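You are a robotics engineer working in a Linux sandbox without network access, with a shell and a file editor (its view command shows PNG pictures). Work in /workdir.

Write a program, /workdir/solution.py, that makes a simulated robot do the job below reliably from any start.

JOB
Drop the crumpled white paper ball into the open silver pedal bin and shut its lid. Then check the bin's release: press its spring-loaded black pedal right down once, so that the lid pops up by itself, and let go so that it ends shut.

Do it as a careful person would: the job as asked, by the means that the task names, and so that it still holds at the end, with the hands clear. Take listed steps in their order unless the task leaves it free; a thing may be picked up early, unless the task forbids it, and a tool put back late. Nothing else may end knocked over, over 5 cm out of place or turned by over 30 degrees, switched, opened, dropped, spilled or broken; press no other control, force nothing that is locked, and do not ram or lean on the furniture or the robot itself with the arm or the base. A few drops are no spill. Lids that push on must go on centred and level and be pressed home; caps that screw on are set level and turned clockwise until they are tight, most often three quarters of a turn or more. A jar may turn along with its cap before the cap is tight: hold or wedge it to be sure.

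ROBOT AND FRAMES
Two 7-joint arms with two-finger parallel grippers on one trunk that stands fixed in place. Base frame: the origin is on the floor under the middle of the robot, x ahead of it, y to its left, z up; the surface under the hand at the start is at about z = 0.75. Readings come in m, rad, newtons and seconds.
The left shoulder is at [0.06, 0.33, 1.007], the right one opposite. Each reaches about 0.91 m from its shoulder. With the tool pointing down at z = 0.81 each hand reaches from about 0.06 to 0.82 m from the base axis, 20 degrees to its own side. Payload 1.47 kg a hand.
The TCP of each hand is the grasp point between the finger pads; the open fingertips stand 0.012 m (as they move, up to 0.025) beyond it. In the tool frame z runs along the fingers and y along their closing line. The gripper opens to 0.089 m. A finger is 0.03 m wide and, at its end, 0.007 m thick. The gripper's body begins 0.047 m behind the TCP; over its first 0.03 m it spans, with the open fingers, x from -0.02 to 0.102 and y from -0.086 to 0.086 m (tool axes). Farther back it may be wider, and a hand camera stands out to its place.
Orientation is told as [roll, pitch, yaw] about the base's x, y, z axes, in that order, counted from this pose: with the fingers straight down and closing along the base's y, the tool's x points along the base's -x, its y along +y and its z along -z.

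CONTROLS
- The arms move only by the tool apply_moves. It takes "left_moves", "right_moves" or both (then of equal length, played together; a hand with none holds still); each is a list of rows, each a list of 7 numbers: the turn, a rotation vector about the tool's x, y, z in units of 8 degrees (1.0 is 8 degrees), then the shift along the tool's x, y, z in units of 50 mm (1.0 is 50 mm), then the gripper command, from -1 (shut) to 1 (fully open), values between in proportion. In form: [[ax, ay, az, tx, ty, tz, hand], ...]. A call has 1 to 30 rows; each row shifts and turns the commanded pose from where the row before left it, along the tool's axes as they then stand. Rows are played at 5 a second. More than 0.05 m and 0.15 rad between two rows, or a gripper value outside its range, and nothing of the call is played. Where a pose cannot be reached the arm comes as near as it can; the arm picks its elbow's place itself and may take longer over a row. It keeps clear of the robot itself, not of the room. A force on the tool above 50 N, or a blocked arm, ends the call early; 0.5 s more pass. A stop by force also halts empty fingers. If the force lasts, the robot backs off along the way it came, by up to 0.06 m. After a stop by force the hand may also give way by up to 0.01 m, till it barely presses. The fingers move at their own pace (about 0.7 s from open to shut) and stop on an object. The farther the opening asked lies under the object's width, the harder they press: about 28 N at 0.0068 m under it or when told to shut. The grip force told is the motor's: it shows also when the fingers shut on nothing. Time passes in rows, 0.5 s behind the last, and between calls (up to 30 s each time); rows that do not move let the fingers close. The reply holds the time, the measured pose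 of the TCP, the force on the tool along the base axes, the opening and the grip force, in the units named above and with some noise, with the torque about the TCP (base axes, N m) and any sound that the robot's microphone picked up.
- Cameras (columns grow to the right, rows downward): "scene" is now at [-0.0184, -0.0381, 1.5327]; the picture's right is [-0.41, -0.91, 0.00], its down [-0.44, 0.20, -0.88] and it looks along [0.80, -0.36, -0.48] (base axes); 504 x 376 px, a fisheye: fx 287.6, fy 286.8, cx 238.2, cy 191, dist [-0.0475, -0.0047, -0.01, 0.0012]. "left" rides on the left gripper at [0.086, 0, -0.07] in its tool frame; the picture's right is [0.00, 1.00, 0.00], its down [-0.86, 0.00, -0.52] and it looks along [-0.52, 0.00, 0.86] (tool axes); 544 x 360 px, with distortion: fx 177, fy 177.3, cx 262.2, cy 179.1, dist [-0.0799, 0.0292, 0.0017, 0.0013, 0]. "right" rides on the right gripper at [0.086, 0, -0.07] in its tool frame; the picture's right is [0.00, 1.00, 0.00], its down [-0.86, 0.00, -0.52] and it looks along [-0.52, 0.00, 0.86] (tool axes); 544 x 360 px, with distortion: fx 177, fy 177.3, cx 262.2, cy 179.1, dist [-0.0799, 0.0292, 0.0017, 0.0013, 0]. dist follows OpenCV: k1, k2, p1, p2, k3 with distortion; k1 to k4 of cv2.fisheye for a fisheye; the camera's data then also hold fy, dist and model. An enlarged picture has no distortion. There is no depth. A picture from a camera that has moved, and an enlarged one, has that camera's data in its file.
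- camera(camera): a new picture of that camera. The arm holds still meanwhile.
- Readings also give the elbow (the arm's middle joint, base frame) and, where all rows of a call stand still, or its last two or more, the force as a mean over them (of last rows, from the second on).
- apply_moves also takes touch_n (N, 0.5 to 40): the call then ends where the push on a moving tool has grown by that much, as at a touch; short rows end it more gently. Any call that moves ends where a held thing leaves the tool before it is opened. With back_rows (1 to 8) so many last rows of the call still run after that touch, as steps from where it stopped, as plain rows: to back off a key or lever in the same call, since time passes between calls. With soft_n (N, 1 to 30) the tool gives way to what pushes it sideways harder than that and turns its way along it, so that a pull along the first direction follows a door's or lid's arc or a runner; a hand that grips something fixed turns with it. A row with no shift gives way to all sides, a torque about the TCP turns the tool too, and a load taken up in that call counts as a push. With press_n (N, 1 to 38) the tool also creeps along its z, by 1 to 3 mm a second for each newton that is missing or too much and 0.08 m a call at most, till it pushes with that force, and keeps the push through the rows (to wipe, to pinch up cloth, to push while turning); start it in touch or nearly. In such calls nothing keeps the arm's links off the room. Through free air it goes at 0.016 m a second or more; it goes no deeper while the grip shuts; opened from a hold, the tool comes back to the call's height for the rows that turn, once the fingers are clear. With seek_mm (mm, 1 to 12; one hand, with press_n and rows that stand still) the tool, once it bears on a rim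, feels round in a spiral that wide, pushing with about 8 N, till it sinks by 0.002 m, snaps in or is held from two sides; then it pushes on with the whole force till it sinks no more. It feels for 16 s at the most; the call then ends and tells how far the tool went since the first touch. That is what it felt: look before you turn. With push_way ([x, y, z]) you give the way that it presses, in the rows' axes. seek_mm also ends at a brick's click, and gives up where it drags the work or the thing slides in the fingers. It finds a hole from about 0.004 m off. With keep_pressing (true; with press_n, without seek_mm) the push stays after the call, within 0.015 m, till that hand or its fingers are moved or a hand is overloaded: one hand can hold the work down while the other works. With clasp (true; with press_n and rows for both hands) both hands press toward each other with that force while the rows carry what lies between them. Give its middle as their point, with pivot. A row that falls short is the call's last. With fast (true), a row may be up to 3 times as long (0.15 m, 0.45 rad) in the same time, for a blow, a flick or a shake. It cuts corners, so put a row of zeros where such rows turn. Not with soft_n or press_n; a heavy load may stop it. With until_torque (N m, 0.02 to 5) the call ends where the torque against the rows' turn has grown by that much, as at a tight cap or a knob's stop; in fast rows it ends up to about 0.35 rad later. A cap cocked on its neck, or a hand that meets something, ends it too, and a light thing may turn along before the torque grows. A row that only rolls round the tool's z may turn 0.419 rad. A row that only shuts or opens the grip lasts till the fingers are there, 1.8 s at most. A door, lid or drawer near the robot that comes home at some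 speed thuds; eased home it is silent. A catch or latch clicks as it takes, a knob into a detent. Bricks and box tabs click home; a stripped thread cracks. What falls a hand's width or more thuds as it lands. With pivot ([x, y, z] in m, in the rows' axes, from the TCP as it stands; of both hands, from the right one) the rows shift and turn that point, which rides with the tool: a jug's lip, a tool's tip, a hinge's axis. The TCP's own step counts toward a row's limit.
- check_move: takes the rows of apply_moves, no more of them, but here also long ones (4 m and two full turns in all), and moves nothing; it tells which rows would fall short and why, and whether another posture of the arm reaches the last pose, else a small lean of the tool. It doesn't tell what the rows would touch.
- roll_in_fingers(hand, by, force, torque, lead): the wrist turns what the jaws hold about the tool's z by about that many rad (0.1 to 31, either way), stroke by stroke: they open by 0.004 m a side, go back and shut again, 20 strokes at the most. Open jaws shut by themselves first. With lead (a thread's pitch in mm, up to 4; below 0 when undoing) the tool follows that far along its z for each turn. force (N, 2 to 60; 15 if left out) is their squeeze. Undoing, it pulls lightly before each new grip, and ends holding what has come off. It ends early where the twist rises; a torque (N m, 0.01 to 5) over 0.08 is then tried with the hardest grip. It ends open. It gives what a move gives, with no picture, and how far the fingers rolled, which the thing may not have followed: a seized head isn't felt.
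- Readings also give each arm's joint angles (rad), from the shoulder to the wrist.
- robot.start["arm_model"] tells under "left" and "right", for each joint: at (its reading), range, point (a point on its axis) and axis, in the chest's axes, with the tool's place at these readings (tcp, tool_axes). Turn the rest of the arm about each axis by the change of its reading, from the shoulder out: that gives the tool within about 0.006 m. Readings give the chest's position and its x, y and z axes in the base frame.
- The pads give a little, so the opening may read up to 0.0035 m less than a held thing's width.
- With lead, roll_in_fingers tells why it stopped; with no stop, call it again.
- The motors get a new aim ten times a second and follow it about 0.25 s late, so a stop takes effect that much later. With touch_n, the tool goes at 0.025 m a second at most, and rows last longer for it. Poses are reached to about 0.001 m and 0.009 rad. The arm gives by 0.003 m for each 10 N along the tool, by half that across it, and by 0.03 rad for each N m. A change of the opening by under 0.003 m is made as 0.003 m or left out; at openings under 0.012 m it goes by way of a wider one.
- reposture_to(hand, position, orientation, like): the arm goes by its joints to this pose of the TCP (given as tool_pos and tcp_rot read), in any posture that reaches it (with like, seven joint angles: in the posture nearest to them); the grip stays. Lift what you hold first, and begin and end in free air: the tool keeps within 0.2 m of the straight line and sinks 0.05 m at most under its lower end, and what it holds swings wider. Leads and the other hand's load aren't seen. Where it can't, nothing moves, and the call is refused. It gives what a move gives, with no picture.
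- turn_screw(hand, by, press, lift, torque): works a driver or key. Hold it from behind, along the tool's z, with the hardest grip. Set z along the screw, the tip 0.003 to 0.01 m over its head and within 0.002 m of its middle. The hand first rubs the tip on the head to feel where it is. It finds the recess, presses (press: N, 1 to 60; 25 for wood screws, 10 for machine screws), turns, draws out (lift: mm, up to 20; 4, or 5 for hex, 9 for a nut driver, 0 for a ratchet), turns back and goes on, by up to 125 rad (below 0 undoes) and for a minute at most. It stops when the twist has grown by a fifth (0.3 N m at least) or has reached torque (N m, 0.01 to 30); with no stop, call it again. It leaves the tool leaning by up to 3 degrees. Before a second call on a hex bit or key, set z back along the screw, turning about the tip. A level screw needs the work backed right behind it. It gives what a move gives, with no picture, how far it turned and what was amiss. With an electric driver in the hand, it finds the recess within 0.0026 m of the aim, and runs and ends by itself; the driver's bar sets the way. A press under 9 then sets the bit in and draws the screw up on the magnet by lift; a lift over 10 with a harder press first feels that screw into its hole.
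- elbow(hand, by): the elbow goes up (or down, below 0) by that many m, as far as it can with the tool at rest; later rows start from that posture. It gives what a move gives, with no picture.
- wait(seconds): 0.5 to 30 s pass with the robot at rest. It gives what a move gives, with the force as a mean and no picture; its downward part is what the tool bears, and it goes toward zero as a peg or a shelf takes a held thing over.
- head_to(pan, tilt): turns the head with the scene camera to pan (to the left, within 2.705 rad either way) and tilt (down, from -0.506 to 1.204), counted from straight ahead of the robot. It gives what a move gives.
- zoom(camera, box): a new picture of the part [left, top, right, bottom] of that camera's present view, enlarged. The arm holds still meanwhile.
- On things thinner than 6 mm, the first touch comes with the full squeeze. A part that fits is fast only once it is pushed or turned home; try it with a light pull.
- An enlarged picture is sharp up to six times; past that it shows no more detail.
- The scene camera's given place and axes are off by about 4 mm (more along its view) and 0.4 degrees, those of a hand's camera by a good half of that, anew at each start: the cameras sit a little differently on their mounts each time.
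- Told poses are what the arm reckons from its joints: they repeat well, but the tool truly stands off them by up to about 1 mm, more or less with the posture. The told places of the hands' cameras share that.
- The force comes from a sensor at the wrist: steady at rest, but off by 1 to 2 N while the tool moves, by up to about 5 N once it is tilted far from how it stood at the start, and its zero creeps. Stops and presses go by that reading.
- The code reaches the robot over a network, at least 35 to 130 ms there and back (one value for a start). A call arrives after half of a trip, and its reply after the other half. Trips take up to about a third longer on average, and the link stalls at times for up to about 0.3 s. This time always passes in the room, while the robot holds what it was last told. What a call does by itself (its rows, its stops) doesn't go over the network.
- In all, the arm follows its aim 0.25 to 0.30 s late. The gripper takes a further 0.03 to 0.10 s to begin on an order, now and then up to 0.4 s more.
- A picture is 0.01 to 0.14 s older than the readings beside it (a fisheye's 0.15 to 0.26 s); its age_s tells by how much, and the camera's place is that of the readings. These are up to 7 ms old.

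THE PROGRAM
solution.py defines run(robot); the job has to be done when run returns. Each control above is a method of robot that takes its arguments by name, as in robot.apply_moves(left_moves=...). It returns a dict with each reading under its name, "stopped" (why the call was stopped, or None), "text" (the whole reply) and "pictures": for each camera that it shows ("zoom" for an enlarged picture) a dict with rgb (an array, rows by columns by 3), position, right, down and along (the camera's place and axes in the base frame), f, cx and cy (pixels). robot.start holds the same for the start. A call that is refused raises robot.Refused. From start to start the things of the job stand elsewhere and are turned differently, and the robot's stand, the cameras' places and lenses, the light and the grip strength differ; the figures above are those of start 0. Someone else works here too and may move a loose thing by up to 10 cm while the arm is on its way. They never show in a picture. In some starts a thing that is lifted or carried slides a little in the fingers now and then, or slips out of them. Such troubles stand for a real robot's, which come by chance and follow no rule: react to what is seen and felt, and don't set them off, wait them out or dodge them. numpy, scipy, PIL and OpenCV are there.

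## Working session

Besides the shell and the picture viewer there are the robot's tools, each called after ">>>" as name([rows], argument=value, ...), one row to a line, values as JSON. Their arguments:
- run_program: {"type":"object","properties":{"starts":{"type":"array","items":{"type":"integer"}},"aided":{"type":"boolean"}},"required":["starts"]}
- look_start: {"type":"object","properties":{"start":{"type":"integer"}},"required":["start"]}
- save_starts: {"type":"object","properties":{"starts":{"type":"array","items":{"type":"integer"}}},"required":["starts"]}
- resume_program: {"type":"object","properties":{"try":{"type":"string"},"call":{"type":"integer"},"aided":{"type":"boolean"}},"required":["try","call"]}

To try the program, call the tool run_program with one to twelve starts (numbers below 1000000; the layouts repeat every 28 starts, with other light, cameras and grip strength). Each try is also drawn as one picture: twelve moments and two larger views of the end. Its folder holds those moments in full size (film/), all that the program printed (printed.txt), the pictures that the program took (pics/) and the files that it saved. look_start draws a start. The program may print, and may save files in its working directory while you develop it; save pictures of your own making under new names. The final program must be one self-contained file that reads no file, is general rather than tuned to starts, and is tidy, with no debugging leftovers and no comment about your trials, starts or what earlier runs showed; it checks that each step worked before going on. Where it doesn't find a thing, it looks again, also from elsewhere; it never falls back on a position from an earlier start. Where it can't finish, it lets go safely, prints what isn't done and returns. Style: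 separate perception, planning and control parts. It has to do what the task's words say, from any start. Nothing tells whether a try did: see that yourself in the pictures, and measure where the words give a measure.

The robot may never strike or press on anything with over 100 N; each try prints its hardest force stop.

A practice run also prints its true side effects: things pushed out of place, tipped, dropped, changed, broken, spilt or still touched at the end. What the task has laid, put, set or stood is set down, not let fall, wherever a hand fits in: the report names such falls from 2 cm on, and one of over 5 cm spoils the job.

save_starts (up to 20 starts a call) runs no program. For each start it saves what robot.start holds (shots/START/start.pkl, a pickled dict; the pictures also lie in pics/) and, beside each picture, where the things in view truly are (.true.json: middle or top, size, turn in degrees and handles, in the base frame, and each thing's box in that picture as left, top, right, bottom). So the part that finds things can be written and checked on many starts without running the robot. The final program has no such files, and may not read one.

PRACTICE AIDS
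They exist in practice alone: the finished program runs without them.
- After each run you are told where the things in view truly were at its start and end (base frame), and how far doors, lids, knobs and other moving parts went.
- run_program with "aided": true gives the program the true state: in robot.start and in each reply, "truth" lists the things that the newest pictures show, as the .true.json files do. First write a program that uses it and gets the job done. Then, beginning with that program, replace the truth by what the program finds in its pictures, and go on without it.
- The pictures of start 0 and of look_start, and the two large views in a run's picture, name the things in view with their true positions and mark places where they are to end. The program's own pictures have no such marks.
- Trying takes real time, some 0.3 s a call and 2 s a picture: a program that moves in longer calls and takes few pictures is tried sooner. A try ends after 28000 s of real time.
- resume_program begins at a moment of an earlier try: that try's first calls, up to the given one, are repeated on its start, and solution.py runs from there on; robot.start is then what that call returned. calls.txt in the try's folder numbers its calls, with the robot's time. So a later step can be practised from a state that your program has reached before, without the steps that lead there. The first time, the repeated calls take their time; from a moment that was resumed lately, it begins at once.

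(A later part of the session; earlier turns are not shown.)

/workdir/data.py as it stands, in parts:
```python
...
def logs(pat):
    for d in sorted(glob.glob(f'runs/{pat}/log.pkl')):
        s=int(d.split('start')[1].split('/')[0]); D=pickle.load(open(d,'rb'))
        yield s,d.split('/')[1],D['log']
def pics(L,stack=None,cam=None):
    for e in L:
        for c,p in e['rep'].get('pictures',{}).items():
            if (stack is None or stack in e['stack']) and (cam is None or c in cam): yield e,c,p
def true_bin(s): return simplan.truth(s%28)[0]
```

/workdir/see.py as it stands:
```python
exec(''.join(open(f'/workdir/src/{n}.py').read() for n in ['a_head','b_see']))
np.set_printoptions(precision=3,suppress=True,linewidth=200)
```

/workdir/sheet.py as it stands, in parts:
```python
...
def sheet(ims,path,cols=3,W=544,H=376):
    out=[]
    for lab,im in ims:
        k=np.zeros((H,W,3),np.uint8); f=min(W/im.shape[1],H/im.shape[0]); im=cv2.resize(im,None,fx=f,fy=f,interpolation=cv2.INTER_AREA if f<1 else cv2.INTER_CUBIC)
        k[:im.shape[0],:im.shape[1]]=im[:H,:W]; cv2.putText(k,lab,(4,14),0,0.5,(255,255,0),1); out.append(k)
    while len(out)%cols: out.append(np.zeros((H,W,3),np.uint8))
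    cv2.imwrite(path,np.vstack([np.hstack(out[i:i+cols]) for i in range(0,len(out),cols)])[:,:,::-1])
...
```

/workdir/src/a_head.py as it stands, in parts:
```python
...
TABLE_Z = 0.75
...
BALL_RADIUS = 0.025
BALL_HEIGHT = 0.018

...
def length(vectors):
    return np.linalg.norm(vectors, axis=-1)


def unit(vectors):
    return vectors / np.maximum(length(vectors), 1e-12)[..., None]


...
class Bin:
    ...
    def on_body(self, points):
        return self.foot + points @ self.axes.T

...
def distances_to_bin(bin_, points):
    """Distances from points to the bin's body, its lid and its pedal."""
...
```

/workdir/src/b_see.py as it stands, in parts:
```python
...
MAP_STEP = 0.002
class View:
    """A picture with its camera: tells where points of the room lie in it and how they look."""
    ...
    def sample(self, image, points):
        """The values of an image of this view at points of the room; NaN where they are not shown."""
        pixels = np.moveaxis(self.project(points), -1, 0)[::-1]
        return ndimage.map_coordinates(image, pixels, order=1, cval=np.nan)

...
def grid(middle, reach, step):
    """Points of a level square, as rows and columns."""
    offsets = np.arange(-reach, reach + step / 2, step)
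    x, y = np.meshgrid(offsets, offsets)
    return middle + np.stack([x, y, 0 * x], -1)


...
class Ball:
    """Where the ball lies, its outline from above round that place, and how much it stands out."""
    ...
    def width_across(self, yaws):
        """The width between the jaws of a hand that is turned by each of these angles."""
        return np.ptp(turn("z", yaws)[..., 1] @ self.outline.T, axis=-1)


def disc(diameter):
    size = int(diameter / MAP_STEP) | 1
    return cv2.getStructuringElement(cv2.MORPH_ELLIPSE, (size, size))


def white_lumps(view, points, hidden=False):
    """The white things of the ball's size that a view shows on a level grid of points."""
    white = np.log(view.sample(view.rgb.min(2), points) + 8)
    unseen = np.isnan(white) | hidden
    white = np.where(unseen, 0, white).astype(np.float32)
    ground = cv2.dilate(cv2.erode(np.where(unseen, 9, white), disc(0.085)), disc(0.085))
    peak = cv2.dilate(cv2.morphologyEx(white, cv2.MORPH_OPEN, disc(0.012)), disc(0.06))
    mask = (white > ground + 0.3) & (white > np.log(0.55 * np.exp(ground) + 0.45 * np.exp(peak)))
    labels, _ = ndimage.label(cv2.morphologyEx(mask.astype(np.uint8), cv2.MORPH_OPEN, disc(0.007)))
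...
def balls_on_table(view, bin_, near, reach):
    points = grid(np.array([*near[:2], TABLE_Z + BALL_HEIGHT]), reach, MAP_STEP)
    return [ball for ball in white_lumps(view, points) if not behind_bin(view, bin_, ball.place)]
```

```bash
cd /workdir && cat > p4.py <<'E'
from see import *; from data import *; import simplan,time,collections,json
Y=np.radians(np.arange(0,180,2.))
R=collections.defaultdict(list); I=collections.defaultdict(list)
def test(kind,tag,p,hand,T,b):
    ball=np.array(b['centre']); v=View(p,hand); bs=[x for x in balls_on_table(v,T,ball,0.15) if length((x.place-ball)[:2])<0.03]
    if not bs: print('miss',kind,tag); return
    x=max(bs,key=lambda x:x.info['area']); y=np.degrees(Y[x.width_across(Y).argmin()])
    R[kind].append(round((b['yaw']-y+90)%180-90)); I[kind].append([*x.info.values(),*(1e3*(x.place-ball)[:2])])
for s,n,L in logs('00[7-9]_*'):
    T=true_bin(s); pk=[(e,c,p) for e,c,p in pics(L) if e['n']>12 and c=='right'][:3]
    for k,(e,c,p) in enumerate(pk): test(f'hover{k}',s,p,True,T,e['truth']['paper ball'])
    for e,c,p in pics(L,'find_ball',['scene','right']): test(c,s,p,c!='scene',T,e['truth']['paper ball'])
for k in R:
    print(k,sorted(R[k])); print(np.percentile(I[k],[0,10,50,90,100],axis=0).round(2))
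E
python3 p4.py
```

```text
miss hover2 5
miss hover0 0
miss hover1 0
miss hover2 0
hover0 [-21, -20, -19, -19, -18, -15, -14, -14, -13, -13, -13, -12, -11, -11, -11, -11, -10, -10, -9, -9, -8, -7, -7, -7]
[[ 15.97  35.23  60.28   1.1    0.81 153.29  40.41  -3.51  -2.87]
 [ 16.55  36.96  60.4    1.15   0.85 173.83  62.76  -2.79  -1.62]
 [ 18.86  44.18  62.95   1.24   0.9  198.91  63.64  -0.39   0.06]
 [ 21.45  46.31  66.92   1.33   0.94 231.74  77.94   3.75   2.48]
 [ 22.78  48.47  67.59   1.48   0.97 238.38  82.79   5.35   4.83]]
hover1 [-65, -55, -23, -22, -21, -19, -18, -15, -14, -14, -13, -13, -12, -12, -11, -11, -11, -11, -10, -9, -9, -8, -7, -7]
[[ 14.34  30.99  57.69   1.     0.81 125.58  33.76  -3.56  -2.86]
 [ 14.95  33.03  59.73   1.08   0.84 149.69  55.4   -2.29  -1.35]
 [ 17.52  44.16  62.34   1.19   0.87 179.79  56.38  -0.76   0.28]
 [ 21.23  47.43  65.87   1.33   0.91 207.51  70.9    4.     2.94]
 [ 22.46  49.72  67.55   1.48   0.96 216.87  89.54   5.69   4.67]]
hover2 [-79, -77, -74, -70, -69, -45, -27, -27, -26, -23, -21, -16, -13, -13, -12, -11, -11, -9, -7, -7, -6, -4, 1]
[[ 11.5   27.02  53.14   0.46   0.8   59.31  20.88 -11.03 -18.36]
 [ 11.66  29.09  57.28   0.78   0.82 111.91  39.02  -4.04  -2.12]
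 [ 17.03  42.93  60.89   1.     0.86 138.31  43.88  -0.88   0.47]
 [ 20.79  48.92  66.98   1.21   0.91 166.08  59.01   5.52   3.34]
 [ 26.66  66.49 109.97   1.41   0.96 201.35  79.46   9.16   5.92]]
scene [-90, -85, -79, -77, -29, -28, -24, -23, -21, -21, -19, -19, -16, -13, -11, -11, -9, -7, -7, -7, -7, -6, -6, -4, 14]
[[ 13.59  30.9   57.66   1.17   0.83 176.63  44.06 -13.26  -5.23]
 [ 15.33  33.01  59.58   1.2    0.86 189.11  46.57 -11.84  -2.36]
 [ 19.67  47.59  62.54   1.28   0.93 227.37  52.26   2.29   2.94]
 [ 23.    51.08  66.3    1.47   1.   244.66  64.38  11.39   8.44]
 [ 25.04  52.73  67.24   1.52   1.01 250.76  66.34  14.79  16.17]]
right [-89, -85, -28, -17, -15, -15, -14, -13, -13, -12, -12, -11, -10, -9, -9, -9, -9, -8, -7, -7, -7, -6, -6, -5, -5]
[[ 16.03  32.75  56.92   1.06   0.9  182.37  48.31  -8.08  -7.89]
 [ 18.32  46.    60.63   1.11   0.92 198.27  48.95  -4.91  -6.67]
 [ 21.    47.76  63.9    1.22   0.97 229.6   61.74  -1.65  -1.68]
 [ 24.79  52.14  68.46   1.32   1.01 247.62  75.16   2.49  -0.09]
 [ 26.22  52.65  69.68   1.44   1.03 253.07  77.79   4.1    1.71]]
```

```bash
cd /workdir && cat > p5.py <<'E'
from see import *; from data import *; from sheet import sheet
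ims=[]
for s,n,L in list(logs('009_start0'))+list(logs('009_start16'))+list(logs('008_start5')):
    T=true_bin(s); pk=[(e,c,p) for e,c,p in pics(L) if e['n']>12 and c=='right'][:3]
    for e,c,p in pk[::2]:
        ims.append((f'{s}',p['rgb'])); v=View(p,True); P=grid(np.array([*e['truth']['paper ball']['centre'][:2],.768]),0.15,0.002)
        ims.append(('',np.dstack([np.nan_to_num(v.sample(v.rgb.min(2),P)).astype(np.uint8)]*3)))
sheet(ims,'v/a.png',cols=4,W=480,H=320)
E
python3 p5.py
```

```text
(no output)
```

View /workdir/v/a.png

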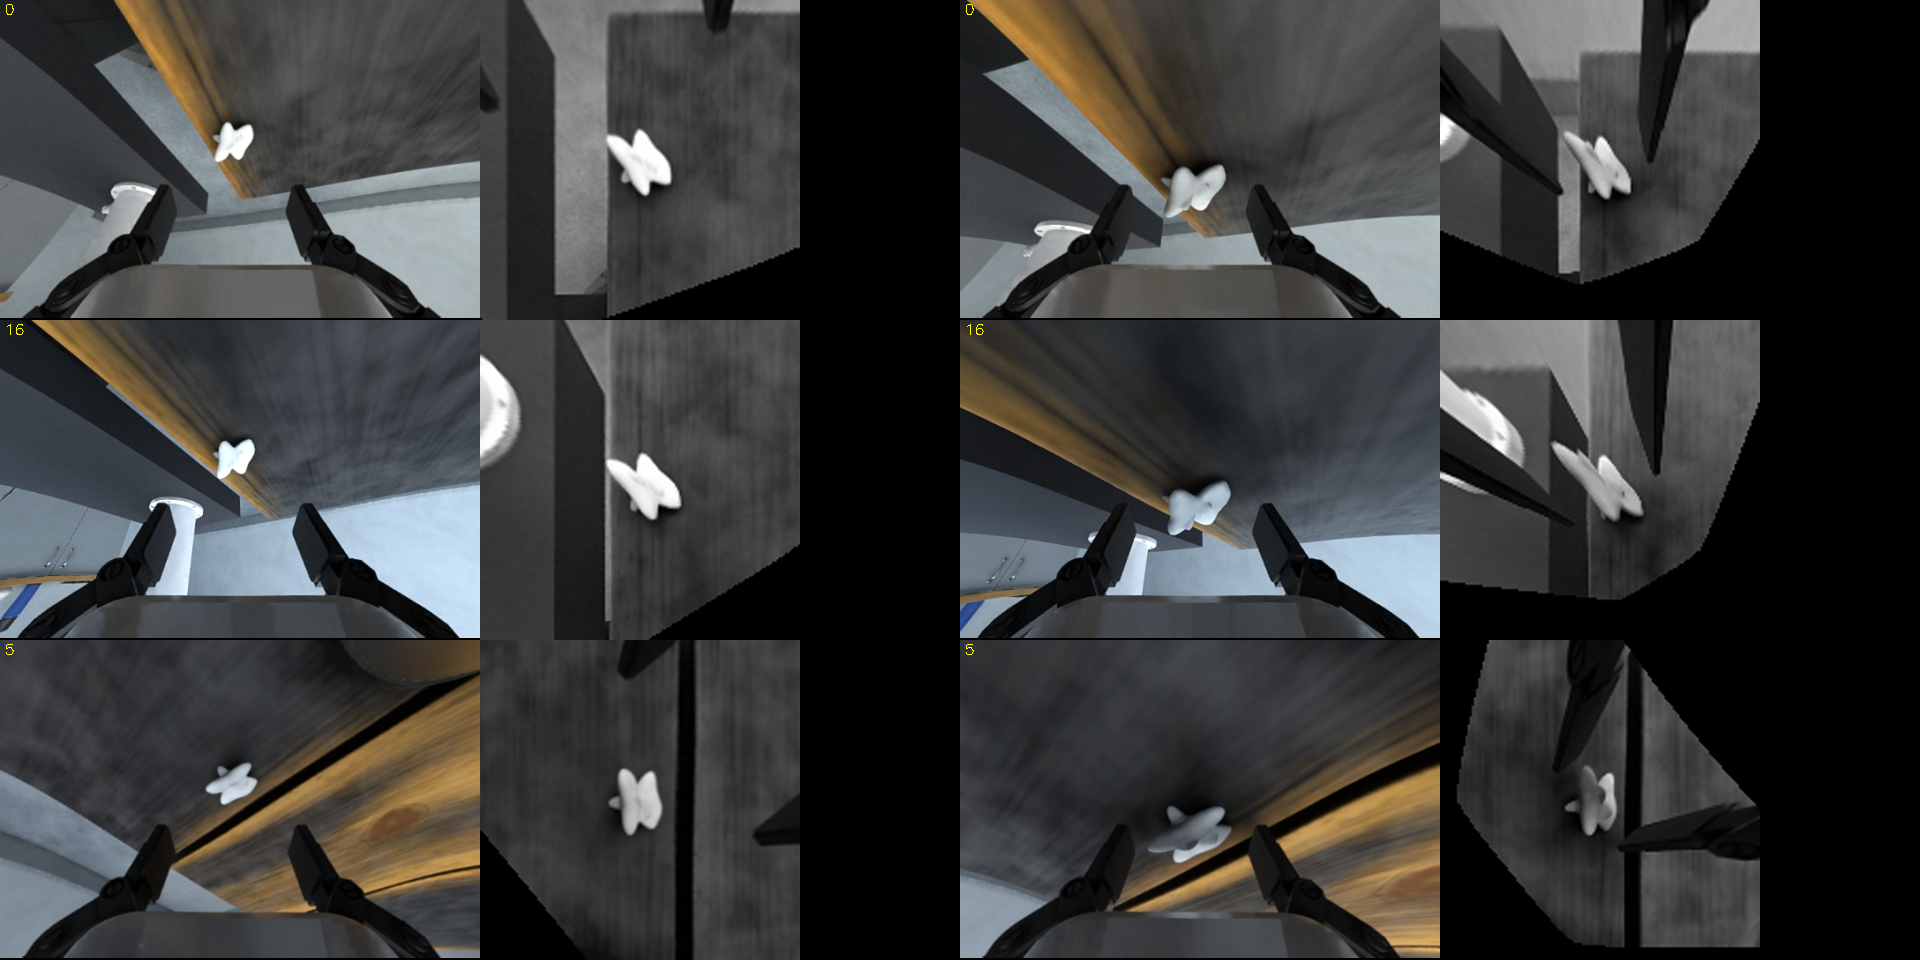

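```bash
cd /workdir && python3 - <<'E'
s=open('/workdir/src/b_see.py').read()
a=s.index('def white_lumps'); 
s=s[:a]+'''def whiteness(view, points):
    """A map of how white a view shows the points of a grid, on a logarithmic scale."""
    return np.log(view.sample(view.rgb.min(2), points) + 8)


def bright_patches(white):
    """The patches of about the ball's area that stand out at any level, with their surroundings."""
    for level in np.arange(np.log(50), np.log(250), 0.1):
        mask = cv2.morphologyEx((white > level).astype(np.uint8), cv2.MORPH_OPEN, disc(0.007))
        _, labels, stats, _ = cv2.connectedComponentsWithStats(mask)
        for label, (left, top, width, height, area) in enumerate(stats):
            if 0.001 < area * MAP_STEP ** 2 < 0.005 and min(left, top) >= 8:
                box = np.s_[top - 8:top + height + 8, left - 8:left + width + 8]
                patch = (labels[box] == label).astype(np.uint8)
                yield box, patch > 0, cv2.dilate(patch, disc(0.024)) > cv2.dilate(patch, disc(0.007))


def behind_bin(view, bin_, point):
    line = view.position + np.linspace(0, 1, 100)[:, None] * (point - view.position)
    return min(gaps.min() for gaps in distances_to_bin(bin_, line).values()) < 0


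def white_lumps(view, bin_, near, reach):
    """What a view shows on the table round a place that has the ball's size and colour."""
    points = grid(np.array([*near[:2], TABLE_Z + BALL_HEIGHT]), reach, MAP_STEP)
    white = whiteness(view, points)
    white[[0, -1]] = white[:, [0, -1]] = np.nan
    lumps = []
    for box, patch, ring in bright_patches(white):
        place = points[box][patch].mean(0)
        sight, outline = place - view.position, points[box][patch] - place
        stretch = np.hypot(1, BALL_FLATNESS * length(sight[:2]) / sight[2])
        away = unit(sight * [1, 1, 0])
        outline -= (1 - 1 / stretch) * np.outer(outline @ away, away)
        contrast = np.median(white[box][patch]) - np.percentile(white[box][ring], 70)
        lump = Ball(place, outline, contrast)
        widths = lump.width_across(np.linspace(0, np.pi, 18))
        lump.info=dict(area=patch.sum()*MAP_STEP**2*1e4/stretch,wmin=widths.min()*1e3,wmax=widths.max()*1e3,c=contrast,v=np.exp(np.median(white[box][patch])),rb=np.median(view.sample(view.rgb[...,0]/(view.rgb[...,2]+1),points[box][patch])))
        if (contrast > 0.6 and 0.024 < widths.min() < 0.058 and 0.04 < widths.max() < 0.075
                and not behind_bin(view, bin_, place)):
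            lumps.append(lump)
    lumps.sort(key=lambda lump: -lump.contrast)
    return [lump for i, lump in enumerate(lumps)
            if all(length(lump.place - other.place) > 0.03 for other in lumps[:i])]
balls_on_table=white_lumps


'''
open('/workdir/src/b_see.py','w').write(s)
E
sed -i 's/^BALL_HEIGHT = 0.018/BALL_HEIGHT = 0.018\nBALL_FLATNESS = 0.7/' src/a_head.py; python3 p3.py; python3 p4.py
cat > p5.py <<'E'
from see import *; from data import *; from sheet import sheet
ims=[]
for s,n,L in logs('00[78]*'):
    T=true_bin(s)
    for e,c,p in pics(L,'drop'):
        v=View(p,True); P=T.on_body(grid(np.array([0,0,.03]),0.13,0.001))
        im=np.nan_to_num(v.sample(v.rgb.min(2),P)); print(s,np.percentile(im[80:180,80:180],[10,50,90,99]),e['truth']['paper ball']['centre'],(np.array(e['truth']['paper ball']['centre'])-T.foot)@T.axes)
        ims.append((f'{s}',np.dstack([(im*1.6).clip(0,255).astype(np.uint8)]*3)))
sheet(ims,'v/a.png',cols=4,W=390,H=390)
E
python3 p5.py
```

```text
0.16815685033798217
area [ 9.36  9.78 15.64 20.78 26.63 29.73 30.43]
wmin [24.74 28.6  34.09 48.86 53.57 56.95 57.48]
wmax [42.7  48.57 60.69 65.21 70.05 72.79 73.44]
c [0.78 0.89 1.07 1.21 1.36 1.43 1.48]
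v [153.12 182.02 199.51 228.64 257.89 261.29 262.14]
rb [0.82 0.83 0.87 0.95 0.99 1.   1.04]
err [0.01 0.01 0.02] 113
MISS
('13 scene', array([ 0.38, -0.1 ]), False, array([194., 381.]))
('23 scene', array([ 0.39, -0.28]), False, array([331., 377.]))
FP 0
hover0 [-23, -21, -20, -16, -15, -15, -14, -14, -13, -13, -13, -12, -12, -11, -11, -11, -11, -11, -10, -10, -9, -9, -9, -7, -7]
[[ 14.44  33.72  59.14   1.11 162.57   0.8   -3.65  -3.12]
 [ 15.    36.25  60.08   1.19 182.83   0.85  -3.17  -1.47]
 [ 17.05  43.56  62.24   1.28 210.33   0.9   -0.1   -0.06]
 [ 20.3   45.19  65.19   1.37 244.12   0.95   2.97   2.22]
 [ 22.41  48.47  69.13   1.53 254.84   0.99   5.62   4.22]]
hover1 [-67, -63, -23, -22, -21, -20, -17, -14, -14, -14, -13, -13, -12, -11, -11, -11, -11, -10, -9, -9, -9, -9, -9, -8, -5]
[[ 12.76  29.03  57.2    1.01 135.01   0.8   -3.95  -3.23]
 [ 14.25  33.92  57.89   1.1  163.94   0.83  -2.91  -1.53]
 [ 16.48  43.47  61.49   1.22 190.07   0.87  -0.25   0.29]
 [ 19.    45.06  64.25   1.36 220.91   0.91   2.7    2.76]
 [ 19.66  47.36  64.67   1.54 237.08   0.97   6.18   3.85]]
hover2 [-84, -65, -42, -29, -29, -25, -25, -21, -20, -17, -14, -13, -13, -12, -12, -11, -11, -11, -10, -9, -7, 1, 3, 77, 78]
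[[  8.27  25.77  41.44   0.67  92.75   0.79 -11.93  -5.86]
 [  9.35  28.13  49.8    0.77 122.01   0.82  -5.16  -2.69]
 [ 13.41  39.16  59.92   1.   150.08   0.86  -0.94   0.4 ]
 [ 19.    46.35  64.63   1.29 182.75   0.91   6.56   3.94]
 [ 20.34  48.02  65.18   1.47 212.89   0.96   9.51   6.14]]
scene [-81, -77, -77, -28, -24, -23, -21, -21, -16, -15, -13, -13, -11, -11, -11, -8, -8, -7, -7, -7, -6, -6, -5, -3, 6]
[[ 14.6   32.6   59.76   1.13 179.77   0.82 -15.04  -5.07]
 [ 17.23  34.51  61.14   1.18 187.66   0.86 -11.75  -2.2 ]
 [ 21.76  49.38  64.88   1.25 230.33   0.93   2.22   3.39]
 [ 26.31  53.5   68.32   1.43 248.55   1.    11.52   8.68]
 [ 28.96  55.66  71.47   1.47 256.66   1.01  14.81  16.11]]
right [-89, -72, -16, -14, -13, -13, -13, -13, -12, -11, -11, -10, -10, -9, -9, -9, -9, -9, -8, -7, -7, -7, -6, -5, -3]
[[ 19.11  46.77  61.35   1.04 184.19   0.9   -7.85  -7.75]
 [ 20.43  48.05  63.46   1.08 200.74   0.92  -4.7   -6.64]
 [ 23.6   49.51  65.83   1.19 234.56   0.96  -1.9   -1.62]
 [ 29.12  56.29  72.11   1.33 255.29   1.     2.61  -0.34]
 [ 30.56  57.49  72.91   1.43 259.99   1.01   4.25   1.91]]
0 [ 74.47  89.27 100.45 103.72] [0.627, 0.017, 0.787] [-0.07  0.05  0.04]
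15 [43.13 50.81 54.99 57.91] [0.541, 0.049, 0.786] [0.01 0.08 0.04]
17 [ 73.15  90.   100.97 105.44] [0.551, 0.142, 0.787] [0.   0.08 0.04]
18 [51.95 62.61 70.04 72.74] [0.454, -0.031, 0.786] [ 0.08 -0.02  0.04]
19 [ 51.81  64.78  75.89 120.85] [0.616, 0.07, 0.787] [-0.04 -0.06  0.04]
3 [ 47.8   63.26  96.18 129.32] [0.524, -0.006, 0.786] [ 0.05 -0.02  0.04]
6 [ 50.66  64.74 115.26 127.58] [0.66, 0.134, 0.786] [-0.02  0.01  0.04]
9 [ 51.89  73.11  86.48 135.15] [0.465, -0.094, 0.791] [-0.    0.06  0.04]
```

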